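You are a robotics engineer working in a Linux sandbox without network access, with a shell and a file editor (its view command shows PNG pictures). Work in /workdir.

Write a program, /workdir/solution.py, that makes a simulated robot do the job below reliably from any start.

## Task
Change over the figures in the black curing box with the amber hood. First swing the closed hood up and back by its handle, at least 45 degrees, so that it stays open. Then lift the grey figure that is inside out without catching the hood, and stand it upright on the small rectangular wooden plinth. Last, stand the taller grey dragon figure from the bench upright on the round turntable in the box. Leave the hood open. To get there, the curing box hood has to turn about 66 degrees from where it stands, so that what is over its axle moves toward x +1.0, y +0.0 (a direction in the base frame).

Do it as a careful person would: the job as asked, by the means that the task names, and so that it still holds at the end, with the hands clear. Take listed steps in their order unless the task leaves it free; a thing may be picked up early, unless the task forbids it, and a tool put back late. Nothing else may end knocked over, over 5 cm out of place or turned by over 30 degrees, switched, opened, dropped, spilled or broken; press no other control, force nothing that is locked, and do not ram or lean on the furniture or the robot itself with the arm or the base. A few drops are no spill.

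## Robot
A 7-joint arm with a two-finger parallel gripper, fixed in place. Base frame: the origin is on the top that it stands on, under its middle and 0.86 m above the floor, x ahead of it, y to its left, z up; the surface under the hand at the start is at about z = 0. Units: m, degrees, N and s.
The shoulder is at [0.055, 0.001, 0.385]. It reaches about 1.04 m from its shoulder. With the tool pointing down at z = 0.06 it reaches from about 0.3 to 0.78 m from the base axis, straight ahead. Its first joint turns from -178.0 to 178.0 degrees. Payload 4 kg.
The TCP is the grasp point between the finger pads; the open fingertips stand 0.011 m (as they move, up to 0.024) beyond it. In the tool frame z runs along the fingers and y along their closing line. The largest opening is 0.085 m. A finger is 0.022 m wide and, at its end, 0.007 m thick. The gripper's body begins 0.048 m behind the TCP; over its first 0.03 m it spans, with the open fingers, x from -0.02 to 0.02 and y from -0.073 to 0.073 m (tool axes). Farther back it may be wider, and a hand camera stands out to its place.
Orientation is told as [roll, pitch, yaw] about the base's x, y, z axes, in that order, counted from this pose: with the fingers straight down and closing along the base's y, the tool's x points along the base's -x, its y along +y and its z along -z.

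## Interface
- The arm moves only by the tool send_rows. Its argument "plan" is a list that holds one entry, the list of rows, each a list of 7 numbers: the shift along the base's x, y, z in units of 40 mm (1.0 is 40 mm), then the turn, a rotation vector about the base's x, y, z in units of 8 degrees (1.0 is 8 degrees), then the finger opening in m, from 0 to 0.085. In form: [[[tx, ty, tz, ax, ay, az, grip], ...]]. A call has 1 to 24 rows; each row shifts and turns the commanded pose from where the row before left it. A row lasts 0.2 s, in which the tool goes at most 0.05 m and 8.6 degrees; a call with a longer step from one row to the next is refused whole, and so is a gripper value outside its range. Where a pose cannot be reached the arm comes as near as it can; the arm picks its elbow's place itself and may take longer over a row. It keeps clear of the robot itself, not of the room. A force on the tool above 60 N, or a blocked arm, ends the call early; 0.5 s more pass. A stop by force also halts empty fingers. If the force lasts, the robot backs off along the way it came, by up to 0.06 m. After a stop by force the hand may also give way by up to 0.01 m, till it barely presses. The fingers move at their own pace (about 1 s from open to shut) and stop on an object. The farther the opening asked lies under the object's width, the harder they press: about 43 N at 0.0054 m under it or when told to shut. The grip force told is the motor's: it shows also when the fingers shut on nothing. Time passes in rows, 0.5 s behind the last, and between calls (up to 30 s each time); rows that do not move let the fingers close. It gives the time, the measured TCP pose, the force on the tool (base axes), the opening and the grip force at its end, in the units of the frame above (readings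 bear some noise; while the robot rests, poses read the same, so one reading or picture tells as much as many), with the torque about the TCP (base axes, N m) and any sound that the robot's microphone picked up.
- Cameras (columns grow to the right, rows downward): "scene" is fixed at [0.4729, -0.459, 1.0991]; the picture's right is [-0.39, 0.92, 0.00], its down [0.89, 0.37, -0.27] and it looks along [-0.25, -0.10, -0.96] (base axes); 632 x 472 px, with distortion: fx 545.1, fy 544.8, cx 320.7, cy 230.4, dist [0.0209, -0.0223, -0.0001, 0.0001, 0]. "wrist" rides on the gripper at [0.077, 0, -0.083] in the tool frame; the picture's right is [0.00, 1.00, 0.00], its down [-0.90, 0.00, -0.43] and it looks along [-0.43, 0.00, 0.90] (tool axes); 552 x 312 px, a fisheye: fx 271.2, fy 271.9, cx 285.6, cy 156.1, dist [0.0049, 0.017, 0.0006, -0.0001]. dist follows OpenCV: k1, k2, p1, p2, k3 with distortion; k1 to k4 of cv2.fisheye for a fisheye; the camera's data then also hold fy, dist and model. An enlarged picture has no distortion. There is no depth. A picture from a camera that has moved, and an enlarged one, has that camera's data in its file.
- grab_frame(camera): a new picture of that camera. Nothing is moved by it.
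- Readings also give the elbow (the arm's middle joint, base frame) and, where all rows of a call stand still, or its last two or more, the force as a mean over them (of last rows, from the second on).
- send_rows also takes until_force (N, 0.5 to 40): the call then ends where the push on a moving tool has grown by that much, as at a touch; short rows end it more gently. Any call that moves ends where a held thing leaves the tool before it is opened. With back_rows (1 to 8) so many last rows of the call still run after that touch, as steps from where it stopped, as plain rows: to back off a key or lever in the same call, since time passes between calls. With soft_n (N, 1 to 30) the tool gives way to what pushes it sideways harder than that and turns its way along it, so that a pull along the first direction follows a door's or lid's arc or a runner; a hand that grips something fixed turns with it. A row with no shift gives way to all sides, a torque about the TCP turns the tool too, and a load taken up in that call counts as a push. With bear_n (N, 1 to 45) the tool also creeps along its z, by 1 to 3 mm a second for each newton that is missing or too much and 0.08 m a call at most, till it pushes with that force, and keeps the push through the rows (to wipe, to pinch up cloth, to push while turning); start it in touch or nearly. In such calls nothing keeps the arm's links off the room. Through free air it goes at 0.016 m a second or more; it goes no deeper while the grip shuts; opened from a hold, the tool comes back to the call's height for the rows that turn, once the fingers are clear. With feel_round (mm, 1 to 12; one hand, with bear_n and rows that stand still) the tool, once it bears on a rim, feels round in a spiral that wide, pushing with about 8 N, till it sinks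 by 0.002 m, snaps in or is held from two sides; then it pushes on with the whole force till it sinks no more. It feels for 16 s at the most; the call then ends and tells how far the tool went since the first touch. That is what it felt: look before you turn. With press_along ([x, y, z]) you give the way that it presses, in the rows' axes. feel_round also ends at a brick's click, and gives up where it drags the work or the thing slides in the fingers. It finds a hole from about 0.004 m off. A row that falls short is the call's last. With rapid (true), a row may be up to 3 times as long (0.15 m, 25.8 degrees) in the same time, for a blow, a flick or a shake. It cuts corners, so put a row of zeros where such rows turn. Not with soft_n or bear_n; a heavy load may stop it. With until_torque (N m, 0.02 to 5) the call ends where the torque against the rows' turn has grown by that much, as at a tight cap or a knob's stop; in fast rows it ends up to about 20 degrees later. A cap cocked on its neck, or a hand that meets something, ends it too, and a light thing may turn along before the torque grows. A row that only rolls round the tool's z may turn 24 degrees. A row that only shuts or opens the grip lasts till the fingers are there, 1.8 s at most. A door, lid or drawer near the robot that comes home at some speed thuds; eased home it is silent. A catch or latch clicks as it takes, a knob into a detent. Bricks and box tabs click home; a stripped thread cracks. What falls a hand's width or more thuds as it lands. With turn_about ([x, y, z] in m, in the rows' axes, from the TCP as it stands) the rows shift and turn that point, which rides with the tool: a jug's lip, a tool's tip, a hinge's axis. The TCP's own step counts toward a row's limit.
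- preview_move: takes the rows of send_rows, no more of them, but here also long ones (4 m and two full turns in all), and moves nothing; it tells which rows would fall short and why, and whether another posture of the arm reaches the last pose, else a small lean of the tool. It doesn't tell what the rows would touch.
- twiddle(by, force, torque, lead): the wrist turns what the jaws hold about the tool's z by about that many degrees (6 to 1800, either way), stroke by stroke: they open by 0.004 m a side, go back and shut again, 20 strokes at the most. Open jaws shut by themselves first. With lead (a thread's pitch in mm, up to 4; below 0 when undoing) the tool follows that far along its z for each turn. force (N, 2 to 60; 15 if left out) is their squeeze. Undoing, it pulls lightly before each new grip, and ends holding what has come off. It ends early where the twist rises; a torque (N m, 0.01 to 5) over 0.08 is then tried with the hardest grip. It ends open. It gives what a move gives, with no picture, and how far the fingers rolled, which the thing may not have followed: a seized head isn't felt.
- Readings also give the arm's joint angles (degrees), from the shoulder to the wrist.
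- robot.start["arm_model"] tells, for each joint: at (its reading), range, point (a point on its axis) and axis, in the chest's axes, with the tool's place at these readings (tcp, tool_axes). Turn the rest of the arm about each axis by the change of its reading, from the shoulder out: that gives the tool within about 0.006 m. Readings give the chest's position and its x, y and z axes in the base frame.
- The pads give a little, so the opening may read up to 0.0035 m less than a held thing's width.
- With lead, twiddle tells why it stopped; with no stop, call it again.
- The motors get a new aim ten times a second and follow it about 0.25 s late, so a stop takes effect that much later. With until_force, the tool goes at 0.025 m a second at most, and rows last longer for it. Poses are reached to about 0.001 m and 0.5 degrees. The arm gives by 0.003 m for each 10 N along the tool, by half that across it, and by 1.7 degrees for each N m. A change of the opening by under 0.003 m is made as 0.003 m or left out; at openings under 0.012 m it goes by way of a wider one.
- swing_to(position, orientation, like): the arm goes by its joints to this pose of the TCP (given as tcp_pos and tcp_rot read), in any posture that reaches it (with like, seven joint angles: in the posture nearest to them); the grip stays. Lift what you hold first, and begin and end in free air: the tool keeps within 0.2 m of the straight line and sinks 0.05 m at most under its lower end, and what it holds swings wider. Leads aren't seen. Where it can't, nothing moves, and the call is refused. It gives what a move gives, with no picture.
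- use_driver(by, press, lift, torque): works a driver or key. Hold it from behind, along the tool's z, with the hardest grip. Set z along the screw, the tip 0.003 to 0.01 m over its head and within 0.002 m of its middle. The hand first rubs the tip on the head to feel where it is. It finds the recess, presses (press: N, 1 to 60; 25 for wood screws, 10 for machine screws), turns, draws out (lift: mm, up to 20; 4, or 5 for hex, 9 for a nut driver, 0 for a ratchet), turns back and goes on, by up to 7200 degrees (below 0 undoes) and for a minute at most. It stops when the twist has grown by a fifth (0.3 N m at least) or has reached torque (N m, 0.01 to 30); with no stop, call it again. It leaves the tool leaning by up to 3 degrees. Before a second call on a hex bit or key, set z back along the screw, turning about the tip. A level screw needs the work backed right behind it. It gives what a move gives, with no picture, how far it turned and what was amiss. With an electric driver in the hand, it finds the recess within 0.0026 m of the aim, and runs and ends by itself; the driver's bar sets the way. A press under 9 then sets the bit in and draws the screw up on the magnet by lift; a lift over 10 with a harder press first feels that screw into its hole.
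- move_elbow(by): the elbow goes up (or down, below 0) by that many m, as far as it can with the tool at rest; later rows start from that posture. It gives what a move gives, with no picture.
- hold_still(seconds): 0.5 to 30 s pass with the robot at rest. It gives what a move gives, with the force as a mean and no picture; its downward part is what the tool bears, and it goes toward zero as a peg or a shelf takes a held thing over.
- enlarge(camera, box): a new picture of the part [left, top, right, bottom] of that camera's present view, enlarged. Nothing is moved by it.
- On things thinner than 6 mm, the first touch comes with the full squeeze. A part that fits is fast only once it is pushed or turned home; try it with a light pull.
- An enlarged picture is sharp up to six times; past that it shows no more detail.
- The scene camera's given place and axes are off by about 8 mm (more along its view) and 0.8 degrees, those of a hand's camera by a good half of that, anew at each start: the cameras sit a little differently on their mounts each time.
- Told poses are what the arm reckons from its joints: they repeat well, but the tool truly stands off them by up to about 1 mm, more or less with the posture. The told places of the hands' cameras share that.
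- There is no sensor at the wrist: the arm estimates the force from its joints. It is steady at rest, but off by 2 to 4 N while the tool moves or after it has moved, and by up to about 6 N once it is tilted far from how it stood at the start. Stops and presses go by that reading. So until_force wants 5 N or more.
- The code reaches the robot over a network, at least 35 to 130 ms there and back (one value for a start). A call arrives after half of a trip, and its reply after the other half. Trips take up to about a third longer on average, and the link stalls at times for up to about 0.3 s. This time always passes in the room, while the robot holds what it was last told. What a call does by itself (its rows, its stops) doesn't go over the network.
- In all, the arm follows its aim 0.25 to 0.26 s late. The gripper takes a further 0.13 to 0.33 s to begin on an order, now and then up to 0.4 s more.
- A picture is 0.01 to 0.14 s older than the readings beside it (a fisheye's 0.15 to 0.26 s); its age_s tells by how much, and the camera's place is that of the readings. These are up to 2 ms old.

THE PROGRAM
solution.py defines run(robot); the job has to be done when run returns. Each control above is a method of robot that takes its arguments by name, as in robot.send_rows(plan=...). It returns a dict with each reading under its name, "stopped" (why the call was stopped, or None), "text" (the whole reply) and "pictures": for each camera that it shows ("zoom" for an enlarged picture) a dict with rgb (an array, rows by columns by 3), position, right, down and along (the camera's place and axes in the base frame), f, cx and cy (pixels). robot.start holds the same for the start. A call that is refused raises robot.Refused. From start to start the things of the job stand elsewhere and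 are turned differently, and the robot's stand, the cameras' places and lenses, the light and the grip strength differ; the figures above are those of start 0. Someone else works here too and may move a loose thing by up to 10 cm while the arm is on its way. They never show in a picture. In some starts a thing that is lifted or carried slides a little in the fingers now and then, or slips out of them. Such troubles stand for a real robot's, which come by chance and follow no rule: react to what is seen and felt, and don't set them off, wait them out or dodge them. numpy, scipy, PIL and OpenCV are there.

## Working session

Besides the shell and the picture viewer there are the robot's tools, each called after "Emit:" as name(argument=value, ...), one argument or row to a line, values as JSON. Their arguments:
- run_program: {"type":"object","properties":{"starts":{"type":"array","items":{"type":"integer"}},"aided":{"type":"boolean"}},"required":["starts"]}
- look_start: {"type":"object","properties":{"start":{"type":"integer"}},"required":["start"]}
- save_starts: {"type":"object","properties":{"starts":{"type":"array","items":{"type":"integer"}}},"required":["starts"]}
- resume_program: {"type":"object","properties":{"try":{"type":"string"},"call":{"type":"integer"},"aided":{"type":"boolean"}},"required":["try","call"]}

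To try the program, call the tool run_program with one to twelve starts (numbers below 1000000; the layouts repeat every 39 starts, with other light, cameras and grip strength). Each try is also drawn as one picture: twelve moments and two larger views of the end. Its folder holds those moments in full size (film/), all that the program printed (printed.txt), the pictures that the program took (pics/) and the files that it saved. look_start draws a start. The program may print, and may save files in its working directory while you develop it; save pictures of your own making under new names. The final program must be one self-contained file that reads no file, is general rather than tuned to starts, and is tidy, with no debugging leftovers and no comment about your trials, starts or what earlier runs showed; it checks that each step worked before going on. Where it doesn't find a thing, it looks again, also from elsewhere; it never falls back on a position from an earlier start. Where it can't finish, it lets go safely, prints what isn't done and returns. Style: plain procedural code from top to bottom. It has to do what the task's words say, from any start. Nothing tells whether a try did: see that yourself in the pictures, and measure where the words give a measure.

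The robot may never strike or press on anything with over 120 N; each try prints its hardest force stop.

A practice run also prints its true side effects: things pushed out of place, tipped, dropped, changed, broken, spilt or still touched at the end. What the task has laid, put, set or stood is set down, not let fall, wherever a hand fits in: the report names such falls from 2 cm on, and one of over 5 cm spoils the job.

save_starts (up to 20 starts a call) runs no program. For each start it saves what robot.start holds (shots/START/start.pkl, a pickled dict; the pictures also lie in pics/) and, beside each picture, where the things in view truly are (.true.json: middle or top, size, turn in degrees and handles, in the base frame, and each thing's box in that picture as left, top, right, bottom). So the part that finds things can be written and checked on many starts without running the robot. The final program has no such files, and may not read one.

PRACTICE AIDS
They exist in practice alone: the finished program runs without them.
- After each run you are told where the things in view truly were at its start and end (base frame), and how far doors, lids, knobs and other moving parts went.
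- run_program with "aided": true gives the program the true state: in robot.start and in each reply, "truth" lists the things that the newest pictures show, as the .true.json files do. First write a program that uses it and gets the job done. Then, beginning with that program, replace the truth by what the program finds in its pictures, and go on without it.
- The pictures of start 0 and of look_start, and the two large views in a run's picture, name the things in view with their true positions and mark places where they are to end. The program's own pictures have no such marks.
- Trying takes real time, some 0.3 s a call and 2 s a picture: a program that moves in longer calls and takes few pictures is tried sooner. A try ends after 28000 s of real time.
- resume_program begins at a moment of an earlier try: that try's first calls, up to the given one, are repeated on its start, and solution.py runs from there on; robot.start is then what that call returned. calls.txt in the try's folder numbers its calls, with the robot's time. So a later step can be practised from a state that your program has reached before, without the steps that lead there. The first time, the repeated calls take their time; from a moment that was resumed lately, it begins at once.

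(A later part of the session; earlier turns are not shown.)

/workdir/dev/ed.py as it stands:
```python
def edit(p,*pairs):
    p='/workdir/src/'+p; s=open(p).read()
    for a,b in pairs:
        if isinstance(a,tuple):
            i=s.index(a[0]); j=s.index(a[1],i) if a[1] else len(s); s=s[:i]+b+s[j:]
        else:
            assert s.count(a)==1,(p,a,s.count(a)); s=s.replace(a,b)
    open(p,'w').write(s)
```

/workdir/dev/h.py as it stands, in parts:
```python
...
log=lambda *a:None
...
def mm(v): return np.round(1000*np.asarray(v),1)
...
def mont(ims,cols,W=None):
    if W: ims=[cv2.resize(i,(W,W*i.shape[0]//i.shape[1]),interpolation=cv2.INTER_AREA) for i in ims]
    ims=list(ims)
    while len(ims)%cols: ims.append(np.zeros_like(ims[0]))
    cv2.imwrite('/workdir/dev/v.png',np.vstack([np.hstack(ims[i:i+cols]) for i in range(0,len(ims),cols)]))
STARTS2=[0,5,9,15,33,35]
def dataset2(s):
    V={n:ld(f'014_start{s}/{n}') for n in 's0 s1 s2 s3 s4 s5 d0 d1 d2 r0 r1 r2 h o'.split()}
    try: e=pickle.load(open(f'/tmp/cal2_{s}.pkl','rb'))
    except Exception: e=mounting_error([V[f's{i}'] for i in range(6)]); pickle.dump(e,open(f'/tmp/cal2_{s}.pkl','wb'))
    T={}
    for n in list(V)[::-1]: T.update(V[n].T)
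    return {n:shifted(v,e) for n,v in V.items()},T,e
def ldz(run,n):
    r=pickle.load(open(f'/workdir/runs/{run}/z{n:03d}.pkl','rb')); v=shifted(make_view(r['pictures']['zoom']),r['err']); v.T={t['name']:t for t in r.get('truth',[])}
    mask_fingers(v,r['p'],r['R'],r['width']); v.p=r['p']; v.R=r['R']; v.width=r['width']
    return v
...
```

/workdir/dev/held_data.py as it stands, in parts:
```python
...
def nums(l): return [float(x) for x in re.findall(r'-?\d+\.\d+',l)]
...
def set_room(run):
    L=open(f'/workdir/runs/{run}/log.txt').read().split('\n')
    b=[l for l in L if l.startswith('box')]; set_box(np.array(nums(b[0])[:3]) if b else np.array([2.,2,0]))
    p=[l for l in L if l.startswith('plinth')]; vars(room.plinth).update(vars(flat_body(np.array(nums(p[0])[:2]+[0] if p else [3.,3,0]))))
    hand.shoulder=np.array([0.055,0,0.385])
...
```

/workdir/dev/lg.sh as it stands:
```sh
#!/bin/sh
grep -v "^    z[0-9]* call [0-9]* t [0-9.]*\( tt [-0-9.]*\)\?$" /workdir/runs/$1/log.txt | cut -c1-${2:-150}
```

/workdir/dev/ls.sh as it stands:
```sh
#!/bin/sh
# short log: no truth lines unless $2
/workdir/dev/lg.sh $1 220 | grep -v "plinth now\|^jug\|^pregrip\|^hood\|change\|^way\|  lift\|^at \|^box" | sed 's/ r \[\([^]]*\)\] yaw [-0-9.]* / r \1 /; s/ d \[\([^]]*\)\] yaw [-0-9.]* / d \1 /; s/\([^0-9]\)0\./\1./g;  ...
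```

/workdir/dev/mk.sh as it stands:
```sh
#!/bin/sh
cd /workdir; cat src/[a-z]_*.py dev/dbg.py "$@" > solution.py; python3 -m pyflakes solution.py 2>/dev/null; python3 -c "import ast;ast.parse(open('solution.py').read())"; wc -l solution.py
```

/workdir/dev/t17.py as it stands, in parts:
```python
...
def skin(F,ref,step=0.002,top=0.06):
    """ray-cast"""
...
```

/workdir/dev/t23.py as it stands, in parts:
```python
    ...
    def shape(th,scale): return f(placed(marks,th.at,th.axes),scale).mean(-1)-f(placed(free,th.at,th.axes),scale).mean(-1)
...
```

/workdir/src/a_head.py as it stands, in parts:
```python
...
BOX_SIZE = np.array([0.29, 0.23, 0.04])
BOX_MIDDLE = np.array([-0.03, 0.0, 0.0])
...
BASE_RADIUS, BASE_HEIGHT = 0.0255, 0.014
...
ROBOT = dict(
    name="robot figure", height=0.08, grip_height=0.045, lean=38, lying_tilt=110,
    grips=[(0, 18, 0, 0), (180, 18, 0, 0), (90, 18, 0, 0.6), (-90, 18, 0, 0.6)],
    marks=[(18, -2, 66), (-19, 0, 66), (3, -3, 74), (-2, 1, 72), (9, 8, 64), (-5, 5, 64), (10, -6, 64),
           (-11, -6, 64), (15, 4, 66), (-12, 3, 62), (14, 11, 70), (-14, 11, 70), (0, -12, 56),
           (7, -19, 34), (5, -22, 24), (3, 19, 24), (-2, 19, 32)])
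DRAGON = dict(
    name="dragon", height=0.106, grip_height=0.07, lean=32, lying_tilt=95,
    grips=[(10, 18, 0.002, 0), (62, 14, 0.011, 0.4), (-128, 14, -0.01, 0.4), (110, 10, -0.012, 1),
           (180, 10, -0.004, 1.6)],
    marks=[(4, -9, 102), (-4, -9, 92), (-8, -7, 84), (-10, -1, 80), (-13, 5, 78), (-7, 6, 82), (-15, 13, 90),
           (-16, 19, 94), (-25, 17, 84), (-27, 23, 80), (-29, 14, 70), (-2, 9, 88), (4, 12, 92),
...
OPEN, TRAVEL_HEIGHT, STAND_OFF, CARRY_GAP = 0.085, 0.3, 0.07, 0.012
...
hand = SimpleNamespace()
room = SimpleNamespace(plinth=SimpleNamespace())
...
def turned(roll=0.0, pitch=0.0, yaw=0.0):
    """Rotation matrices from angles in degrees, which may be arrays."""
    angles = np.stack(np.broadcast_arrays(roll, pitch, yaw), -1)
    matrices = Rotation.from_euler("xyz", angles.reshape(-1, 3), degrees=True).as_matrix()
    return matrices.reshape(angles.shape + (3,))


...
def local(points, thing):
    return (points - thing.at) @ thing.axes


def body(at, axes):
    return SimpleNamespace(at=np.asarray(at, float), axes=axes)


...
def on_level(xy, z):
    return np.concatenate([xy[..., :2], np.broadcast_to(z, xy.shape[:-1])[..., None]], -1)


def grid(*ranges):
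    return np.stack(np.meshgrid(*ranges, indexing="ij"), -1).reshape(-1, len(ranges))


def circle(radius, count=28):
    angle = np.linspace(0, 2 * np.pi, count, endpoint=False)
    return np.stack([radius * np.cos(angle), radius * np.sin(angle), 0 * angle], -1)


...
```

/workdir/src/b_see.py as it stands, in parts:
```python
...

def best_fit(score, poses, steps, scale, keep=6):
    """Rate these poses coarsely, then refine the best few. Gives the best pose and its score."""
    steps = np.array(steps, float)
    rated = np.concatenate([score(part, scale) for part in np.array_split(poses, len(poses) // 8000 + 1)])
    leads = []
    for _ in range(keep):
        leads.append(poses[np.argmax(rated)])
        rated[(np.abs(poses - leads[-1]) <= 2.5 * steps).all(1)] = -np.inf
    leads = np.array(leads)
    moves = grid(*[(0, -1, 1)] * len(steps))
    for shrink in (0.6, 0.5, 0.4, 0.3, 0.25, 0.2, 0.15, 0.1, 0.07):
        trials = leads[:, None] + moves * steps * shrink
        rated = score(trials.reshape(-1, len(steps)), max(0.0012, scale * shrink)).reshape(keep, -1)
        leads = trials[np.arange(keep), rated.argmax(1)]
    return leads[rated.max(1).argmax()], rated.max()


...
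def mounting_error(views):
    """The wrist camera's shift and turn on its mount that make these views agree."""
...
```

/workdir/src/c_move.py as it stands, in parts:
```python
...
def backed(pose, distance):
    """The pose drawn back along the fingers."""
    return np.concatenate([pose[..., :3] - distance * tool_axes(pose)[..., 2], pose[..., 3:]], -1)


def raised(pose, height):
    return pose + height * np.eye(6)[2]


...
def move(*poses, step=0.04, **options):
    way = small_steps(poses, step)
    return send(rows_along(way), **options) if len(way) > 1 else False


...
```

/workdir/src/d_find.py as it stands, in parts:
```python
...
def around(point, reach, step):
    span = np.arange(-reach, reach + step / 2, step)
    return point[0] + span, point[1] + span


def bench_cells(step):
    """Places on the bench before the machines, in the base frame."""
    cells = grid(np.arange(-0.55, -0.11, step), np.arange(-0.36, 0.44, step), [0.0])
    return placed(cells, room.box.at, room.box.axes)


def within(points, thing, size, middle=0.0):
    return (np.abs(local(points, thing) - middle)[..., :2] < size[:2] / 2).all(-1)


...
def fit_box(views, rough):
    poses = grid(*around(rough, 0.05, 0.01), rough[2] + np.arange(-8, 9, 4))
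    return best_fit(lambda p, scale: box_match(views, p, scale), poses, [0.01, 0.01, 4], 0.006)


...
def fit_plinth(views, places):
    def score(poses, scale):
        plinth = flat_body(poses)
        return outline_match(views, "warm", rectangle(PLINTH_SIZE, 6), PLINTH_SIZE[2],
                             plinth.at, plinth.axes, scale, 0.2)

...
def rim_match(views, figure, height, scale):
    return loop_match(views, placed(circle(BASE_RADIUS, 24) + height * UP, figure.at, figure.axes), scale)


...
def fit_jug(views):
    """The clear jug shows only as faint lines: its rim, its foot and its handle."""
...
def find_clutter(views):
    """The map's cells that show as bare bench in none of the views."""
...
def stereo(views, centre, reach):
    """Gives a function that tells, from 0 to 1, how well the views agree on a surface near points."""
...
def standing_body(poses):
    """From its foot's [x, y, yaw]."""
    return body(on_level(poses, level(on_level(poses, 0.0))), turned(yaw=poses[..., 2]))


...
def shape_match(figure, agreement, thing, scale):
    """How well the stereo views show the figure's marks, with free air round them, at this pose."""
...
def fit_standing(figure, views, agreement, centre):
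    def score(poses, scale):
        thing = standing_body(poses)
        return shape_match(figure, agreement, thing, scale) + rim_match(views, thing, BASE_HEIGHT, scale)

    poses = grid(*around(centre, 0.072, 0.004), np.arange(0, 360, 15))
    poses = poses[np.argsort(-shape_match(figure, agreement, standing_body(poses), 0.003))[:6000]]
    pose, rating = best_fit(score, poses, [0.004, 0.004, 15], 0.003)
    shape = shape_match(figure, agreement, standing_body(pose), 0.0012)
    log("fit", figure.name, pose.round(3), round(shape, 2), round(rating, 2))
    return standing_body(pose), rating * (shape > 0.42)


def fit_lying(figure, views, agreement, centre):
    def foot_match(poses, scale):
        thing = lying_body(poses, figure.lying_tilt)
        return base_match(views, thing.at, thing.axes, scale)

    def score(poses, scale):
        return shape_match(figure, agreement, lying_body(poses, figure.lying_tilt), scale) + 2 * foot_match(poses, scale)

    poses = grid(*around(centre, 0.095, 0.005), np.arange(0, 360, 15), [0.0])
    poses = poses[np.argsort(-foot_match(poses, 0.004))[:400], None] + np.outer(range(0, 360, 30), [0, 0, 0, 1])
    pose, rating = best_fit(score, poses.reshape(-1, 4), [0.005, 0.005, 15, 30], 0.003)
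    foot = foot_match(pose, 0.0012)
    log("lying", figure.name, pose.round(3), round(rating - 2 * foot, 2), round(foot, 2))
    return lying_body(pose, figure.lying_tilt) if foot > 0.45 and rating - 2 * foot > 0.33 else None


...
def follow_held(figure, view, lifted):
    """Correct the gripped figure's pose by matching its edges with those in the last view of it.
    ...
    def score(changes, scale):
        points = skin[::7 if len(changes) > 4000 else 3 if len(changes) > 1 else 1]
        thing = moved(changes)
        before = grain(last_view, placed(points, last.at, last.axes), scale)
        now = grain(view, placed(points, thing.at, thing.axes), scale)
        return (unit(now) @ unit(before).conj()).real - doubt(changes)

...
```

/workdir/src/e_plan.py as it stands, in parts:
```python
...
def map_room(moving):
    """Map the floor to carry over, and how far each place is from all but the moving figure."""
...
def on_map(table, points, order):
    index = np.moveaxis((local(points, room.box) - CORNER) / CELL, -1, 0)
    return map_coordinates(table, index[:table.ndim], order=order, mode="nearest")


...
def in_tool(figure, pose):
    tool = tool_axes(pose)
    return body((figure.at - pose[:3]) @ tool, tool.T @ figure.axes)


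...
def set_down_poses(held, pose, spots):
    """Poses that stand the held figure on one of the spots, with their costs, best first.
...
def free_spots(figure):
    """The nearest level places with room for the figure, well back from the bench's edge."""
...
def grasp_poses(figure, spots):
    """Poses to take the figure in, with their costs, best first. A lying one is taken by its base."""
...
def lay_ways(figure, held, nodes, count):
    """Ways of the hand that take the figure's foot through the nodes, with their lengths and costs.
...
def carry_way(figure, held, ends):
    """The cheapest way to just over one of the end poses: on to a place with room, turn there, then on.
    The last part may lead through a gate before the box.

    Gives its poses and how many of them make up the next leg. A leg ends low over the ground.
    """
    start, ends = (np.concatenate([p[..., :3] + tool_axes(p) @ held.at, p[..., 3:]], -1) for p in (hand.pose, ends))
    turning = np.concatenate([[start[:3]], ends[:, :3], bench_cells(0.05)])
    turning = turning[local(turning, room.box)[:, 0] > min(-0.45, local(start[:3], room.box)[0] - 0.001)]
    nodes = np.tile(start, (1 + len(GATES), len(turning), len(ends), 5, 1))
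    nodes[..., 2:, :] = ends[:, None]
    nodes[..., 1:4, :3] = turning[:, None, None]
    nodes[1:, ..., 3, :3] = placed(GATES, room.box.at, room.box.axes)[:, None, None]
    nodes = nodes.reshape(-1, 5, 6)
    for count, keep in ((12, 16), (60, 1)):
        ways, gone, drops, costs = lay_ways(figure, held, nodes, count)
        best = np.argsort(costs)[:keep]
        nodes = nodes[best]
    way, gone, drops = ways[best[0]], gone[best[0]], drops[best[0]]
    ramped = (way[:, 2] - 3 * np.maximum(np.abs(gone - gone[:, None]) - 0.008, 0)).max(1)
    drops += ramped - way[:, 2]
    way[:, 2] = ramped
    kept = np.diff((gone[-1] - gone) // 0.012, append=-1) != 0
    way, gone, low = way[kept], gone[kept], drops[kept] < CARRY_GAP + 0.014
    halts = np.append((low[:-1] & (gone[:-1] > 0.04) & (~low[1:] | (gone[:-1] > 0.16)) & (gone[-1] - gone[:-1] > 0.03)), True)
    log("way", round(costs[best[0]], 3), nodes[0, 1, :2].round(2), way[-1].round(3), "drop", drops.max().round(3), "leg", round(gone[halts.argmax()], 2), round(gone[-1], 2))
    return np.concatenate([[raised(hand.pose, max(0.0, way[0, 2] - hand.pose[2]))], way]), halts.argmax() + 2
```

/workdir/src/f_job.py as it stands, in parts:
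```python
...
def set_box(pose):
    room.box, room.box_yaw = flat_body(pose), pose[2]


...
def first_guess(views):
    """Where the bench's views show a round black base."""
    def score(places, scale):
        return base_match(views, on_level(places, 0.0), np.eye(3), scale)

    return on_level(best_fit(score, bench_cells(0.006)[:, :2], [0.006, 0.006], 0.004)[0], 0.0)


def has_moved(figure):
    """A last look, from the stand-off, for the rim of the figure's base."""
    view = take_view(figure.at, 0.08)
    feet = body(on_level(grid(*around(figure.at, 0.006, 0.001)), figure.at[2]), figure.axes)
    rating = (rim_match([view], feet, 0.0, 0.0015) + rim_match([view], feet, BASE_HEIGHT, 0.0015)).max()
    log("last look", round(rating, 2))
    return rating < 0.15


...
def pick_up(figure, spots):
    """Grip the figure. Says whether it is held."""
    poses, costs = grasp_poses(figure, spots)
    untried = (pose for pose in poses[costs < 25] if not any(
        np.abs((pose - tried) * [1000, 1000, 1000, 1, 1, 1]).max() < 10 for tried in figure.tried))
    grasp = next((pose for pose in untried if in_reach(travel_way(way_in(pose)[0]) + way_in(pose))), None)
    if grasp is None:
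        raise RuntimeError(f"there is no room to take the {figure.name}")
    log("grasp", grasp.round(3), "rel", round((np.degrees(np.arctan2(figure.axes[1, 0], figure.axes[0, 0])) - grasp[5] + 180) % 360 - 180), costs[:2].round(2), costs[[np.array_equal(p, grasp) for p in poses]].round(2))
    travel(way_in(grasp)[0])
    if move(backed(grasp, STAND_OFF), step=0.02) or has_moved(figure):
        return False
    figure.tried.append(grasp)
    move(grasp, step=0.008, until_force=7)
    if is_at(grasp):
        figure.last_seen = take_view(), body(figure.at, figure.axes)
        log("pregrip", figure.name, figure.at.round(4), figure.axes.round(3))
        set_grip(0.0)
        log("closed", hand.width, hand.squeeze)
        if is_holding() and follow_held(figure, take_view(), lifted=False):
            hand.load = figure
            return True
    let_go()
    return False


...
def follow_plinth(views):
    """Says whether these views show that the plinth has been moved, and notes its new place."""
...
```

```bash
cd /workdir; ls runs | grep 027; for s in 60 67 69; do ls runs/027_start$s 2>/dev/null | head; done; for s in 62 63 64 65 66 68 70 71 76; do echo "== $s $(cat runs/027_start$s/printed.txt)"; dev/ls.sh 027_start$s | grep -v "^lying\|^plinth\|^last look\|^end\|^closed" | cut -c1-140; done
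```

```text
027_start60
027_start62
027_start63
027_start64
027_start65
027_start66
027_start67
027_start68
027_start69
027_start70
027_start71
027_start76
log.txt
pics
printed.txt
solution.py
z001.pkl
z002.pkl
z003.pkl
z004.pkl
z005.pkl
z006.pkl
log.txt
pics
printed.txt
solution.py
z001.pkl
z002.pkl
z003.pkl
z004.pkl
z005.pkl
z006.pkl
log.txt
pics
printed.txt
solution.py
z001.pkl
z002.pkl
z003.pkl
z004.pkl
z005.pkl
z006.pkl
== 62 
  !elbow 26 [.371 -.2001 .5861] [-31.8 61.1 23.2 51.6 3.0 28.5 -64.3]
  !elbow 27 [.37 -.201 .5859] [-32.1 61.2 22.7 51.3 2.7 28.5 -64.0]
fit dragon [.032 -.644 239.25] .67 1.29
fit robot figure [.463 -.617 123.45] .65 1.03
grasp [.46 -.618 .097 .0 -38.0 12.0] rel 111 [3.06 3.14] [3.06]
 h(.94 .94 t0) h(.83 .83 t0) h(.63 .63 t0) h(.68 .68 t0)
touch 0 .0625
fit robot figure [.189 -.533 109.2] .72 1.28
fit dragon [.032 -.644 237.75] .6 1.2
grasp [.029 -.654 .074 .0 -32.0 -4.0] rel -118 [2.5 2.68] [2.5]
 h(.9 .9 t0) h(.93 .93 t0) h(.9 .9 t0) h(.72 .72 t0) h(.74 .74 t0)
touch 0 .0485
fit dragon [.463 -.638 238.8] .62 1.09
fit robot figure [.189 -.533 114.0] .77 1.33
== 63 
fit dragon [.198 -.545 234.0] .69 1.31
fit robot figure [.449 -.639 304.5] .77 1.15
grasp [.446 -.637 .097 .0 -31.0 -32.0] rel -24 [3.51 3.6] [3.51]
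 h(.56 .61 t5) h(.89 .89 t5) h(.53 .63 t2) h(.66 .66 t3) h(.91 .91 t0) h(.84 .84 t0)
touch 2 .016
fit robot figure [-.006 -.612 333.45] .76 1.34
fit dragon [.198 -.545 233.25] .71 1.35
grasp [.196 -.555 .074 .0 -32.0 .0] rel -127 [1.55 1.59] [1.55]
 h(.93 .93 t0) h(.94 .94 t0) h(.86 .86 t0) h(.7 .7 t0) h(.8 .8 t0)
touch 0 .0496
fit dragon [.465 -.639 228.0] .6 1.1
fit robot figure [-.005 -.612 334.8] .76 1.33
== 64 
fit dragon [.209 -.581 331.5] .71 1.32
fit robot figure [.48 -.659 75.0] .51 .85
grasp [.477 -.658 .097 .0 -38.0 -16.0] rel 91 [2.17 2.2] [2.17]
 h(.93 .93 t0) h(.75 .75 t0) h(.71 .71 t0) h(.62 .59 t0) h(.67 .67 t0) h(.73 .73 t0)
touch 0 .0626
fit robot figure [.102 -.742 69.45] .71 1.28
fit dragon [.209 -.581 332.55] .71 1.31
grasp [.208 -.578 .074 .0 -32.0 -28.0] rel 1 [1.24 1.25] [1.24]
 h(.57 .89 t1) h(.89 .89 t1) h(.72 .72 t1) h(.74 .74 t1)
touch 0 .0323
fit dragon [.464 -.639 -25.5] .7 1.05
fit robot figure [.102 -.741 64.5] .73 1.28
== 65 
fit dragon [-.006 -.523 143.55] .77 1.42
fit robot figure [.466 -.691 -6.0] .64 .99
grasp [.462 -.69 .097 .0 -38.0 -12.0] rel 6 [1.33 1.36] [1.33]
 h(.48 .66 t7) h(.86 .86 t7) h(.11 .52 t11) h(.67 .67 t0) h(.73 .73 t0)
touch 5 .0161
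fit robot figure [.178 -.637 345.0] .79 1.31
fit dragon [-.006 -.523 143.55] .76 1.42
grasp [-.006 -.526 .074 .0 -32.0 132.0] rel 12 [2.47 2.47] [2.47]
 h(.61 .9 t0) h(.35 .83 t4) h(.61 .81 t7) h(.9 .9 t7) h(.89 .89 t7) h(.32 .85 t9) h(.69 .69 t8) h(.65 .65 t8)
touch 1 .0281
fit dragon [.461 -.688 -18.75] .57 .89
fit robot figure [.178 -.637 345.0] .79 1.35
== 66 
fit dragon [.072 -.53 24.0] .77 1.39
fit robot figure [.478 -.667 273.45] .59 .96
grasp [.475 -.666 .097 .0 -38.0 -8.0] rel -79 [1.99 2.13] [1.99]
 h(.96 .96 t0) h(.83 .83 t0) h(.72 .72 t0) h(.68 .68 t0)
touch -1 .0619
fit robot figure [.21 -.708 273.0] .76 1.31
fit dragon [.072 -.53 24.75] .81 1.43
grasp [.069 -.529 .074 .0 -32.0 12.0] rel 13 [1.83 1.84] [1.83]
 h(.53 .79 t1) h(.96 .96 t1) h(.87 .87 t1) h(.91 .91 t1) h(.91 .91 t1) h(.71 .71 t0) h(.8 .8 t0)
touch 1 .0305
fit dragon [.467 -.692 -11.25] .63 .98
fit robot figure [.21 -.707 271.5] .76 1.31
== 68 
fit dragon [.114 -.7 19.2] .8 1.42
fit robot figure [.465 -.69 -7.95] .72 1.07
grasp [.462 -.69 .097 .0 -38.0 -12.0] rel 4 [1.87 1.89] [1.87]
 h(.69 .69 t0) h(.8 .8 t0) h(.67 .67 t0) h(.66 .66 t0) h(.88 .88 t0) h(.84 .84 t0)
touch -1 .016
fit robot figure [.039 -.589 -9.75] .77 1.35
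fit dragon [.114 -.7 380.25] .81 1.43
grasp [.112 -.697 .074 .0 -32.0 -8.0] rel 28 [2.27 2.5] [2.27]
 h(.47 .75 t4) h(.96 .96 t4) h(.9 .9 t0) h(.68 .68 t0) h(.71 .71 t0)
touch 2 .0308
fit dragon [.465 -.689 -7.05] .61 .92
fit robot figure [.039 -.589 347.7] .8 1.38
== 70 
  !elbow 26 [.3662 -.2091 .585] [-33.4 61.3 18.9 50.2 9.3 29.7 -68.3]
  !elbow 27 [.3661 -.2077 .585] [-33.4 61.3 18.9 50.0 9.3 29.7 -68.2]
fit dragon [.156 -.588 168.75] .8 1.43
fit robot figure [.449 -.656 103.2] .74 1.15
grasp [.446 -.656 .097 .0 -38.0 .0] rel 103 [2.76 2.94] [2.76]
 h(.9 .9 t0) h(.72 .72 t0) h(.55 .61 t4) h(.52 .58 t4) h(.76 .76 t0)
touch 0 .0621
fit robot figure [.044 -.527 98.25] .77 1.36
fit dragon [.156 -.589 168.45] .8 1.41
grasp [.158 -.591 .075 .0 -25.0 168.0] rel 0 [2.32 2.41] [2.32]
 h(.68 .68 t0) h(.82 .82 t0) h(.54 .68 t0) h(.78 .78 t0) h(.73 .73 t0) h(.74 .74 t0)
touch 0 .0308
fit dragon [.463 -.641 .0] .58 .88
fit robot figure [.044 -.527 98.55] .74 1.32
== 71 
fit dragon [.151 -.523 166.95] .77 1.39
fit robot figure [.487 -.712 185.25] .66 1.04
grasp [.484 -.711 .097 .0 -45.0 -16.0] rel -159 [3.15 3.27] [3.15]
 h(.23 .6 t1) h(.83 .83 t1) h(.71 .71 t1) h(.53 .62 t1) h(.65 .65 t1) h(.86 .86 t1)
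touch 1 .0158
fit robot figure [.101 -.732 143.25] .75 1.32
fit dragon [.15 -.523 166.95] .79 1.42
grasp [.152 -.526 .074 .0 -32.0 152.0] rel 15 [2.0 2.01] [2.0]
 h(.35 .68 t4) h(.81 .81 t4) h(.53 .75 t2) h(.66 .66 t3) h(.85 .85 t0) h(.75 .75 t0) h(.78 .78 t0)
touch 4 .0295
fit dragon [.465 -.698 -15.3] .69 1.0
fit robot figure [.101 -.732 142.5] .77 1.36
== 76 
fit dragon [.29 -.427 300.75] .78 1.35
fit robot figure [.464 -.655 252.45] .67 1.03
grasp [.461 -.654 .097 .0 -38.0 -16.0] rel -92 [2.42 2.43] [2.42]
 h(.94 .94 t0) h(.7 .7 t0) h(.59 .68 t1) h(.72 .72 t1) h(.86 .86 t1)
touch 0 .0619
fit robot figure [.008 -.658 236.25] .69 1.25
fit dragon [.29 -.427 299.55] .78 1.36
grasp [.297 -.435 .074 .0 -32.0 56.0] rel -116 [2.26 2.27] [2.26]
 h(.77 .77 t0) h(.86 .86 t0) h(.88 .88 t0) h(.77 .77 t0) h(.7 .7 t0) h(.71 .71 t0)
touch 0 .0483
fit dragon [.466 -.636 239.7] .72 1.2
fit robot figure [.009 -.658 237.75] .71 1.26
```

```bash
cd /workdir; for s in 60 67 69; do echo "== $s"; ls -la runs/027_start$s | awk '{print $5,$8,$9}' | tr '\n' ';' | cut -c1-900; echo; cat runs/027_start$s/printed.txt | tail -20; tail -12 runs/027_start$s/log.txt | cut -c1-200; done; df -h /workdir /tmp; du -sh runs; free -m
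```

```text
== 60
  ;4096 21:21 .;4096 21:13 ..;12288 21:20 .link;3928 21:30 log.txt;4096 21:20 pics;0 21:13 printed.txt;57987 21:13 solution.py;896284 21:13 z001.pkl;916457 21:13 z002.pkl;916330 21:13 z003.pkl;916264 21:13 z004.pkl;917623 21:14 z005.pkl;917101 21:14 z006.pkl;917408 21:14 z007.pkl;917075 21:14 z008.pkl;917484 21:15 z009.pkl;916693 21:15 z010.pkl;916330 21:15 z011.pkl;916500 21:15 z012.pkl;917682 21:15 z013.pkl;917096 21:15 z014.pkl;916394 21:15 z015.pkl;916911 21:15 z016.pkl;917531 21:16 z017.pkl;917325 21:16 z018.pkl;917692 21:16 z019.pkl;917591 21:16 z020.pkl;917591 21:16 z021.pkl;917591 21:16 z022.pkl;917591 21:17 z023.pkl;917658 21:17 z024.pkl;917712 21:17 z025.pkl;917614 21:17 z026.pkl;917582 21:18 z027.pkl;917712 21:18 z028.pkl;916693 21:18 z029.pkl;916566 21:18 z030.pkl;916500 21:18 z031.pkl;917682 21:18 z032.pkl;917227 21:18 z033.pkl;916525 21:18 z034.pkl;917042 21:18 z035.pkl;916

    z037 call 127 t 172.2
pregrip dragon [0.0419, -0.6773, 0.0] [[0.927, 0.375, 0.0], [-0.375, 0.927, 0.0], [0.0, 0.0, 1.0]]
closed 0.0304 40.0
    z038 call 130 t 175.0 r [0.203, -0.63, 0.061] yaw -28.0 tilt 0 foot 0.025 d [0.043, -0.678, 0.053] yaw -23.0 tilt 1 foot 0.0
held 0.89 0.89 [0.042, -0.677, 0.053] tilt 0
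    z039 call 133 t 177.1 r [0.203, -0.63, 0.061] yaw -28.0 tilt 0 foot 0.025 d [0.042, -0.678, 0.065] yaw -23.0 tilt 1 foot 0.011
at [0.041, -0.674, 0.086, 0.2, -32.0, -31.8] 0.0304 40
held 0.93 0.93 [0.042, -0.677, 0.064] tilt 0
way 0.026 [0.16, -0.75] [0.464, -0.686, 0.134, 0.2, -32.0, -31.8] drop 0.052 leg 0.16 0.45
    z040 call 137 t 184.4 r [0.203, -0.63, 0.061] yaw -28.0 tilt 0 foot 0.025 d [0.181, -0.747, 0.078] yaw -23.0 tilt 1 foot 0.024 tt -93.0
at [0.18, -0.743, 0.099, 0.1, -32.0, -31.8] 0.0299 40
held 0.91 0.91 [0.18, -0.747, 0.078] tilt 0
== 67
  ;4096 21:19 .;4096 21:13 ..;12288 21:19 .link;4864 21:19 log.txt;4096 21:19 pics;0 21:11 printed.txt;57987 21:11 solution.py;897836 21:12 z001.pkl;916457 21:12 z002.pkl;916327 21:12 z003.pkl;916264 21:12 z004.pkl;917487 21:12 z005.pkl;916974 21:12 z006.pkl;917408 21:12 z007.pkl;917075 21:12 z008.pkl;917484 21:13 z009.pkl;916693 21:13 z010.pkl;916330 21:13 z011.pkl;916500 21:13 z012.pkl;917682 21:14 z013.pkl;917071 21:14 z014.pkl;916587 21:14 z015.pkl;917101 21:14 z016.pkl;917531 21:14 z017.pkl;917325 21:14 z018.pkl;917667 21:14 z019.pkl;917591 21:15 z020.pkl;917591 21:15 z021.pkl;917591 21:15 z022.pkl;917591 21:15 z023.pkl;917712 21:15 z024.pkl;917662 21:16 z025.pkl;917360 21:16 z026.pkl;917618 21:16 z027.pkl;917021 21:16 z028.pkl;917042 21:16 z029.pkl;916693 21:17 z030.pkl;916461 21:17 z031.pkl;916500 21:17 z032.pkl;917682 21:17 z033.pkl;917202 21:17 z034.pkl;916718 21:17 z035.pkl;917

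way 0.04 [0.22, -0.5] [0.461, -0.635, 0.135, 0.1, -32.1, -2.7] drop 0.052 leg 0.15 0.6
    z041 call 141 t 188.1 d [0.214, -0.498, 0.074] yaw 80.0 tilt 1 foot 0.02
at [0.21, -0.501, 0.096, -0.1, -32.0, 71.3] 0.0301 28
  change [-2.0, 1.0, 0.0, 0.0, 0.0, 0.0]
held 0.52 0.76 [0.214, -0.496, 0.074] tilt 0
way 0.032 [0.22, -0.5] [0.46, -0.637, 0.135, -0.1, -32.0, -3.7] drop 0.052 leg 0.12 0.46
    z042 call 145 t 197.3 d [0.221, -0.542, 0.067] yaw 5.0 tilt 2 foot 0.013
at [0.217, -0.539, 0.088, -0.1, -32.2, -3.5] 0.0301 28
held 0.69 0.69 [0.223, -0.542, 0.066] tilt 0
way 0.021 [0.26, -0.65] [0.46, -0.637, 0.135, -0.1, -32.2, -3.5] drop 0.052 leg 0.16 0.32
    z043 call 149 t 203.2 d [0.308, -0.646, 0.106] yaw 5.0 tilt 2 foot 0.052
at [0.304, -0.642, 0.127, -0.1, -32.2, -3.5] 0.0301 28
== 69
  ;4096 21:19 .;4096 21:13 ..;12288 21:30 .link;5110 21:19 log.txt;4096 21:19 pics;0 21:11 printed.txt;57987 21:11 solution.py;896284 21:11 z001.pkl;916457 21:12 z002.pkl;916507 21:12 z003.pkl;916524 21:12 z004.pkl;917623 21:12 z005.pkl;917231 21:12 z006.pkl;917408 21:12 z007.pkl;917205 21:12 z008.pkl;917614 21:13 z009.pkl;916693 21:13 z010.pkl;916330 21:13 z011.pkl;916760 21:14 z012.pkl;917682 21:14 z013.pkl;917071 21:14 z014.pkl;916717 21:14 z015.pkl;917231 21:14 z016.pkl;917426 21:14 z017.pkl;917325 21:14 z018.pkl;917692 21:14 z019.pkl;917591 21:15 z020.pkl;917591 21:15 z021.pkl;917591 21:15 z022.pkl;917591 21:15 z023.pkl;917569 21:15 z024.pkl;917601 21:16 z025.pkl;917360 21:16 z026.pkl;917054 21:16 z027.pkl;916924 21:16 z028.pkl;916794 21:16 z029.pkl;916924 21:17 z030.pkl;916693 21:17 z031.pkl;916461 21:17 z032.pkl;916760 21:17 z033.pkl;917687 21:17 z034.pkl;917071 21:17 z035.pkl;916

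    z042 call 147 t 197.2 d [0.166, -0.501, 0.065] yaw 77.0 tilt 1 foot 0.011
at [0.162, -0.503, 0.086, 0.1, -32.3, 68.1] 0.0304 28
held 0.68 0.68 [0.165, -0.501, 0.065] tilt 1
way 0.031 [0.17, -0.55] [0.462, -0.64, 0.134, -0.1, -31.8, -1.9] drop 0.052 leg 0.09 0.48
    z043 call 151 t 202.4 d [0.166, -0.551, 0.069] yaw 35.0 tilt 1 foot 0.015 tt -86.0
at [0.162, -0.55, 0.09, 0.1, -31.8, 26.5] 0.0304 28
held 0.78 0.78 [0.165, -0.55, 0.068] tilt 0
way 0.022 [0.22, -0.6] [0.462, -0.64, 0.134, 0.1, -31.8, -3.5] drop 0.052 leg 0.15 0.39
    z044 call 155 t 208.2 d [0.234, -0.644, 0.065] yaw 5.0 tilt 1 foot 0.012
at [0.232, -0.642, 0.087, -0.2, -31.9, -3.3] 0.0304 28
held 0.82 0.82 [0.234, -0.644, 0.065] tilt 0
way 0.014 [0.31, -0.65] [0.462, -0.64, 0.134, -0.2, -31.9, -3.3] drop 0.052 leg 0.17 0.23
Filesystem      Size  Used Avail Use% Mounted on
/dev/vda        252G  6.1G   76G   8% /
/dev/vda        252G  6.1G   76G   8% /
4.2G	runs
               total        used        free      shared  buff/cache   available
Mem:            3984         361        2808          13        1043        3622
Swap:              0           0           0
```

```bash
cd /workdir; cat > dev/t32.py <<'E'
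from h import *
import tracemalloc,resource
def M(name,f):
    tracemalloc.start(); t=time.process_time(); r=f(); dt=time.process_time()-t; print(name,'peak MB',tracemalloc.get_traced_memory()[1]>>20,'s',round(dt,1)); tracemalloc.stop(); return r
s=0
V,T,e=dataset2(s); S=[V[f's{i}'] for i in range(4)]; y0=T['curing box hood']['pivot'][1]
set_box(np.array([0.465,y0,0])); room.hood_angle=71.5; hand.shoulder=np.array([0.055,0,0.385]); hand.grip=0
M('mount',lambda:mounting_error([V[f's{i}'] for i in range(6)]))
M('box',lambda:fit_box([V[f's{i}'] for i in range(6)],np.array([0.465,y0,0])))
pl,q=M('plinth',lambda:fit_plinth(S,bench_cells(0.012))); vars(room.plinth).update(vars(pl)); room.jug,qj=M('jug',lambda:fit_jug(S)); room.clutter=M('clutter',lambda:find_clutter(S)); g=M('guess',lambda:first_guess(S))
def fig(F,n,goal): d=T[n]; return SimpleNamespace(**F,at=np.r_[d['centre'][:2],d['foot_top_z'][0]],axes=turned(yaw=d['yaw']),tried=[],goal=goal)
room.figures=[fig(ROBOT,'raw robot casting',room.plinth),fig(DRAGON,'raw dragon casting',room.box)]
F=room.figures[1]; D=[V[f'd{i}'] for i in range(3)]
ag=M('stereo',lambda:stereo(D,F.at,0.125)); M('standing',lambda:fit_standing(F,D,ag,F.at)); M('lying',lambda:fit_lying(F,D,ag,F.at)); M('follow_plinth',lambda:follow_plinth(D))
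M('map',lambda:map_room(F)); P,C=M('grasp',lambda:grasp_poses(F,F.goal.at[None])); hand.pose=P[0]; held=in_tool(F,P[0]); E,CE=M('setdown',lambda:set_down_poses(held,P[0],F.goal.at[None])); M('setdown20',lambda:set_down_poses(held,P[0],free_spots(F))); hand.pose=raised(P[0],CARRY_GAP); way,cnt=M('carry',lambda:carry_way(F,held,E[:2]))
F.last_seen=D[0],body(F.at,F.axes); F.at=F.at+[0.004,0.01,0]; M('held',lambda:follow_held(F,D[1],True))
print(resource.getrusage(0).ru_maxrss>>10)
E
cd dev; python3 t32.py
```

```text
mount peak MB 2 s 0.9
box peak MB 41 s 0.3
plinth peak MB 41 s 0.7
jug peak MB 56 s 0.4
clutter peak MB 8 s 0.0
guess peak MB 31 s 0.2
stereo peak MB 70 s 0.9
standing peak MB 46 s 0.3
lying peak MB 216 s 1.2
follow_plinth peak MB 25 s 0.2
map peak MB 132 s 0.1
grasp peak MB 3 s 0.2
setdown peak MB 0 s 0.0
setdown20 peak MB 3 s 0.0
carry peak MB 118 s 1.0
held peak MB 72 s 3.6
579
```

```bash
cd /workdir; cat > /tmp/e.py <<'E'
import sys; sys.path.insert(0,'/workdir/dev')
from ed import edit
edit('b_see.py',
 ('''def best_fit(score, poses, steps, scale, keep=6):''','''def rate_all(score, poses, scale):
    return np.concatenate([score(part, scale) for part in np.array_split(poses, len(poses) // 3000 + 1)])


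def best_fit(score, poses, steps, scale, keep=6):'''),
 ('''    rated = np.concatenate([score(part, scale) for part in np.array_split(poses, len(poses) // 8000 + 1)])
''','''    rated = rate_all(score, poses, scale)
'''))
edit('d_find.py',
 ('''    def score(poses, scale):
        thing = standing_body(poses)
        return shape_match(figure, agreement, thing, scale) + rim_match(views, thing, BASE_HEIGHT, scale)
''','''    def shape(poses, scale):
        return shape_match(figure, agreement, standing_body(poses), scale)

    def score(poses, scale):
        return shape(poses, scale) + rim_match(views, standing_body(poses), BASE_HEIGHT, scale)
'''),
 ('''np.argsort(-shape_match(figure, agreement, standing_body(poses), 0.003))[:6000]]''','''np.argsort(-rate_all(shape, poses, 0.003))[:6000]]'''),
 ('''    shape = shape_match(figure, agreement, standing_body(pose), 0.0012)
    log("fit", figure.name, pose.round(3), round(shape, 2), round(rating, 2))
    return standing_body(pose), rating * (shape > 0.42)''','''    log("fit", figure.name, pose.round(3), round(shape(pose, 0.0012), 2), round(rating, 2))
    return standing_body(pose), rating * (shape(pose, 0.0012) > 0.42)'''),
 ('''np.argsort(-foot_match(poses, 0.004))[:400], None]''','''np.argsort(-rate_all(foot_match, poses, 0.004))[:400], None]'''),
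 ('''        points = skin[::7 if len(changes) > 4000 else 3 if len(changes) > 1 else 1]''','''        points = skin[::7] if len(changes) > 1 else skin'''))
edit('e_plan.py',
 ('''    for count, keep in ((12, 16), (60, 1)):
        ways, gone, drops, costs = lay_ways(figure, held, nodes, count)
        best = np.argsort(costs)[:keep]
        nodes = nodes[best]
    way, gone, drops = ways[best[0]], gone[best[0]], drops[best[0]]
''','''    costs = np.concatenate([lay_ways(figure, held, part, 12)[-1] for part in np.array_split(nodes, 8)])
    ways, gone, drops, costs = lay_ways(figure, held, nodes[np.argsort(costs)[:16]], 60)
    way, gone, drops = ways[costs.argmin()], gone[costs.argmin()], drops[costs.argmin()]
'''),
 ('''round(costs[best[0]], 3), nodes[0, 1, :2].round(2), ''','''round(costs.min(), 3), '''))
E
python3 /tmp/e.py; cd dev; python3 t32.py; cat > t33.py <<'E'
from h import *
import re,os
from held_data import set_room,nums
rng=np.random.default_rng(0); res=[]
for run in sorted(os.listdir('/workdir/runs')):
    if run<'025' or not os.path.exists(f'/workdir/runs/{run}/log.txt'): continue
    L=open(f'/workdir/runs/{run}/log.txt').read().split('\n'); set_room(run)
    for i,l in enumerate(L):
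        if l.startswith('fit '): last=l
        if l.startswith('last look'):
            n=int(L[i-1].split()[0][1:]); v=ldz(run,n); p=np.array(nums(last)[:3]); F=standing_body(p)
            def R(at):
                feet = body(on_level(grid(*around(at, 0.006, 0.001)), at[2]), F.axes)
                return (rim_match([v], feet, 0.0, 0.0015) + rim_match([v], feet, BASE_HEIGHT, 0.0015)).max()
            row=[R(F.at)]+[np.mean([R(F.at+d*np.array([np.cos(a),np.sin(a),0]))>0.15 for a in np.arange(0,6.28,0.5)]) for d in (0.01,0.015,0.02,0.03,0.045)]
            row+=[max(R(F.at+d*np.array([np.cos(a),np.sin(a),0])) for a in np.arange(0,6.28,0.5)) for d in (0.015,0.02,0.03,0.045)]
            res.append(['dragon' in last]+row)
res=np.array(res)
for k in (0,1): r=res[res[:,0]==k][:,1:]; print(k,len(r),'true min',r[:,0].min().round(2),'mean',r.mean(0).round(2),'max',r.max(0).round(2))
E
python3 t33.py
```

```text
mount peak MB 2 s 0.8
box peak MB 41 s 0.2
plinth peak MB 20 s 0.6
jug peak MB 26 s 0.3
clutter peak MB 8 s 0.0
guess peak MB 14 s 0.2
stereo peak MB 70 s 0.8
standing peak MB 28 s 0.4
lying peak MB 24 s 1.1
follow_plinth peak MB 27 s 0.2
map peak MB 132 s 0.2
grasp peak MB 3 s 0.2
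setdown peak MB 0 s 0.0
setdown20 peak MB 3 s 0.0
carry peak MB 15 s 1.0
held peak MB 58 s 3.6
520
0 26 true min 0.24 mean [0.36 0.85 0.57 0.45 0.32 0.24 0.36 0.32 0.28 0.23] max [0.47 1.   0.85 0.62 0.62 0.46 0.49 0.47 0.42 0.34]
1 28 true min 0.61 mean [0.71 0.99 0.87 0.46 0.12 0.15 0.4  0.34 0.18 0.21] max [0.81 1.   1.   0.69 0.38 0.31 0.58 0.46 0.3  0.38]
```

```bash
cd /workdir/dev; cat > t33.py <<'E'
from h import *
import re,os
from held_data import set_room,nums
rng=np.random.default_rng(0); res=[]
for run in sorted(os.listdir('/workdir/runs')):
    if run<'020' or not os.path.exists(f'/workdir/runs/{run}/log.txt'): continue
    L=open(f'/workdir/runs/{run}/log.txt').read().split('\n')
    try: set_room(run)
    except Exception: continue
    for i,l in enumerate(L):
        if l.startswith('fit '): last=l
        if l.startswith('last look'):
            n=int(L[i-1].split()[0][1:]); v=ldz(run,n); p=np.array(nums(last)[:3]); F=standing_body(p)
            def score(places,scale):
                feet=body(on_level(places,F.at[2]),F.axes)
                return rim_match([v], feet, 0.0, scale) + rim_match([v], feet, BASE_HEIGHT, scale)
            t=time.time(); pl,r=best_fit(score,grid(*around(F.at,0.06,0.003)),[0.003,0.003],0.002); t=time.time()-t
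            G=grid(*around(F.at,0.06,0.001)); S=rate_all(score,G,0.0012); d=np.linalg.norm(G-pl,axis=1)
            print(run,last[4:7],'z',F.at[2],mm(pl-F.at[:2]),round(r,2),'else',S[d>0.012].max().round(2),round(t,2))
E
python3 t33.py | awk '{printf "%s | ", $0; if(NR%2==0) print ""}'
```

```text
021_start10 rob z 0.048 [-3.1 -1. ] 0.44 else 0.39 0.04 | 021_start10 dra z 0.0 [0.6 2.3] 0.83 else 0.3 0.03 | 
021_start11 rob z 0.048 [ 3.3 -2.8] 0.53 else 0.41 0.03 | 021_start11 dra z 0.0 [-1.   1.1] 0.72 else 0.39 0.04 | 
021_start13 rob z 0.048 [-0.1  0.5] 0.57 else 0.45 0.04 | 021_start13 dra z 0.0 [ 1.4 -0.3] 0.81 else 0.45 0.03 | 
021_start16 rob z 0.048 [-13.4   1.1] 0.34 else 0.34 0.03 | 021_start16 dra z 0.0 [-60. -60.] 0.0 else 0.0 0.02 | 
021_start22 rob z 0.048 [-0.8 -0.7] 0.44 else 0.39 0.03 | 021_start22 dra z 0.0 [-60. -60.] 0.0 else 0.0 0.02 | 
021_start34 rob z 0.048 [-0.9 -0.8] 0.46 else 0.33 0.03 | 021_start34 dra z 0.0 [ 0.  -1.5] 0.81 else 0.45 0.03 | 
023_start34 rob z 0.0 [-19.7   1.5] 0.51 else 0.48 0.03 | 023_start34 dra z 0.0 [60.7 -9.3] 0.25 else 0.22 0.03 | 
023_start34 dra z 0.0 [ 1.1 -1.9] 0.74 else 0.27 0.03 | 024_start13 rob z 0.0 [0.9 1.5] 0.56 else 0.51 0.03 | 
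024_start13 rob z 0.0 [-1.   1.1] 0.47 else 0.35 0.03 | 024_start13 dra z 0.0 [40.2 11. ] 0.66 else 0.33 0.04 | 
024_start13 dra z 0.0 [1.6 0.9] 0.69 else 0.52 0.03 | 025_start0 rob z 0.048 [-10.2   4.3] 0.39 else 0.34 0.04 | 
025_start0 dra z 0.0 [0.3 0.5] 0.81 else 0.31 0.03 | 025_start12 rob z 0.048 [-13.1   1.7] 0.55 else 0.45 0.03 | 
025_start12 dra z 0.0 [0.4 0.4] 0.78 else 0.34 0.03 | 025_start14 rob z 0.048 [ 1.1 -1.6] 0.5 else 0.37 0.03 | 
025_start14 dra z 0.0 [-0.7  0.4] 0.78 else 0.31 0.04 | 025_start15 rob z 0.048 [ 1.4 -0.4] 0.52 else 0.32 0.03 | 
025_start15 dra z 0.0 [0.  1.2] 0.84 else 0.47 0.03 | 025_start2 rob z 0.048 [ 1.7 -1.2] 0.46 else 0.36 0.04 | 
025_start2 dra z 0.0 [1.9 0. ] 0.86 else 0.49 0.03 | 025_start3 rob z 0.048 [4.4 0.8] 0.49 else 0.4 0.04 | 
025_start3 dra z 0.0 [-1.  -1.6] 0.85 else 0.49 0.03 | 025_start3 dra z 0.0 [ 0.  -1.4] 0.85 else 0.51 0.03 | 
026_start43 rob z 0.048 [-0.4 -1.8] 0.35 else 0.34 0.04 | 026_start43 dra z 0.0 [-0.1  0.8] 0.73 else 0.38 0.04 | 
026_start45 rob z 0.048 [-9.5  1.1] 0.5 else 0.46 0.03 | 026_start45 dra z 0.0 [-2.7  2.6] 0.64 else 0.36 0.03 | 
026_start46 rob z 0.048 [-2.7  0. ] 0.37 else 0.35 0.03 | 026_start46 dra z 0.0 [2.6 1.3] 0.78 else 0.32 0.04 | 
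026_start46 dra z 0.0 [2.3 1.7] 0.91 else 0.41 0.03 | 026_start47 rob z 0.048 [-14.2  -0.5] 0.5 else 0.44 0.03 | 
026_start47 dra z 0.0 [ 1.4 -1. ] 0.74 else 0.29 0.03 | 026_start56 rob z 0.048 [ 0.7 -0.4] 0.5 else 0.38 0.03 | 
026_start56 dra z 0.0 [-0.7 -0.6] 0.8 else 0.49 0.03 | 026_start57 rob z 0.048 [3.5 0. ] 0.51 else 0.45 0.03 | 
026_start57 dra z 0.0 [ 1.5 -1. ] 0.78 else 0.34 0.04 | 026_start58 rob z 0.048 [0.4 0.9] 0.39 else 0.37 0.03 | 
026_start58 dra z 0.0 [1.1 0.5] 0.84 else 0.42 0.04 | 026_start59 rob z 0.048 [ 2.6 -2.5] 0.28 else 0.3 0.03 | 
026_start59 dra z 0.0 [1.1 0. ] 0.7 else 0.42 0.03 | 027_start60 rob z 0.048 [18.5 -8. ] 0.34 else 0.35 0.03 | 
027_start60 dra z 0.0 [-0.9  0.3] 0.78 else 0.34 0.03 | 027_start62 rob z 0.048 [-1.2 -0.8] 0.42 else 0.36 0.03 | 
027_start62 dra z 0.0 [-1.3 -0.1] 0.78 else 0.29 0.04 | 027_start63 rob z 0.048 [12.  -6.4] 0.29 else 0.3 0.03 | 
027_start63 dra z 0.0 [0.9 0.7] 0.83 else 0.28 0.04 | 027_start64 rob z 0.048 [-0.6  0.2] 0.39 else 0.35 0.03 | 
027_start64 dra z 0.0 [0.  1.6] 0.74 else 0.4 0.03 | 027_start65 rob z 0.048 [-1.3  1.9] 0.41 else 0.35 0.04 | 
027_start65 dra z 0.0 [1.3 0.2] 0.91 else 0.36 0.03 | 027_start66 rob z 0.048 [-11.2   0.4] 0.36 else 0.33 0.03 | 
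027_start66 dra z 0.0 [-1.4 -1. ] 0.9 else 0.29 0.03 | 027_start67 rob z 0.048 [-20.5   0.3] 0.44 else 0.39 0.04 | 
027_start67 dra z 0.0 [-0.1 -0.7] 0.83 else 0.38 0.03 | 027_start68 rob z 0.048 [ 0. -1.] 0.6 else 0.41 0.02 | 
027_start68 dra z 0.0 [1.  0.6] 0.84 else 0.34 0.03 | 027_start69 rob z 0.048 [-10.2   3.3] 0.4 else 0.29 0.03 | 
027_start69 dra z 0.0 [-0.5 -0.4] 0.72 else 0.49 0.03 | 027_start70 rob z 0.048 [-14.   -1.3] 0.42 else 0.36 0.03 | 
027_start70 dra z 0.0 [-0.5 -2.1] 0.73 else 0.43 0.03 | 027_start71 rob z 0.048 [-20.4   3. ] 0.37 else 0.33 0.03 | 
027_start71 dra z 0.0 [5.5 2.7] 0.81 else 0.38 0.03 | 027_start76 rob z 0.048 [ 0.  -0.8] 0.39 else 0.36 0.04 | 
027_start76 dra z 0.0 [0.7 0.2] 0.83 else 0.34 0.03 | 
```

```bash
cd /workdir; cat > /tmp/e.py <<'E'
import sys; sys.path.insert(0,'/workdir/dev')
from ed import edit
edit('f_job.py',
 ('''    """A last look, from the stand-off, for the rim of the figure's base."""''',
  '''    """A last look, from the stand-off, for the rim of the figure's base, which shows best on the light bench."""'''),
 ('''    return rating < 0.15
''','''    return rating < (0.5 if figure.at[2] == 0 and not figure.tried else 0.15)
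'''),
 ('''    if move(backed(grasp, STAND_OFF), step=0.02) or has_moved(figure):
        return False
    figure.tried.append(grasp)
''','''    ready = not move(backed(grasp, STAND_OFF), step=0.02) and not has_moved(figure)
    figure.tried.append(grasp)
    if not ready:
        return False
'''))
E
python3 /tmp/e.py; cat > dev/inj.py <<'E'

# ---- dev only: pretend that the plinth and the dragon were moved
_carry,_pick=carry,pick_up; _done=set()
def _offset(at,clear):
    rng=np.random.default_rng(int(abs(hand.robot.start['tcp_pos'][0])*1e5))
    for _ in range(500):
        a=rng.uniform(0,6.28); d=rng.uniform(0.03,0.1)*np.array([np.cos(a),np.sin(a),0]); p=at+d
        pts=np.concatenate([p+circle(r,16) for r in (0.01,clear/2,clear)])
        other=[f.at for f in room.figures]+[room.jug.at]
        if (on_map(room.clutter*1.0,pts,0)==0).all() and not within(pts,room.box,BOX_SIZE,BOX_MIDDLE).any() and local(p,room.box)[0]>-0.45 and local(p,room.box)[0]<-0.17 and min(np.linalg.norm((p-o)[:2]) for o in other if np.linalg.norm(o-at)>0.001)>clear+0.055: return d
    return np.zeros(3)
def carry(figure,spots):
    if figure.goal is room.plinth and 'p' not in _done:
        _done.add('p'); d=_offset(room.plinth.at,0.06); room.plinth.at=room.plinth.at+d; map_room(figure); log('INJ plinth',d.round(3))
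    _carry(figure,spots)
def pick_up(figure,spots):
    if figure.goal is room.box and 'd' not in _done:
        _done.add('d'); d=_offset(figure.at,0.04); figure.at=figure.at+d; log('INJ dragon',d.round(3))
    return _pick(figure,spots)
E
dev/mk.sh dev/inj.py
```

```text
1264 solution.py
```

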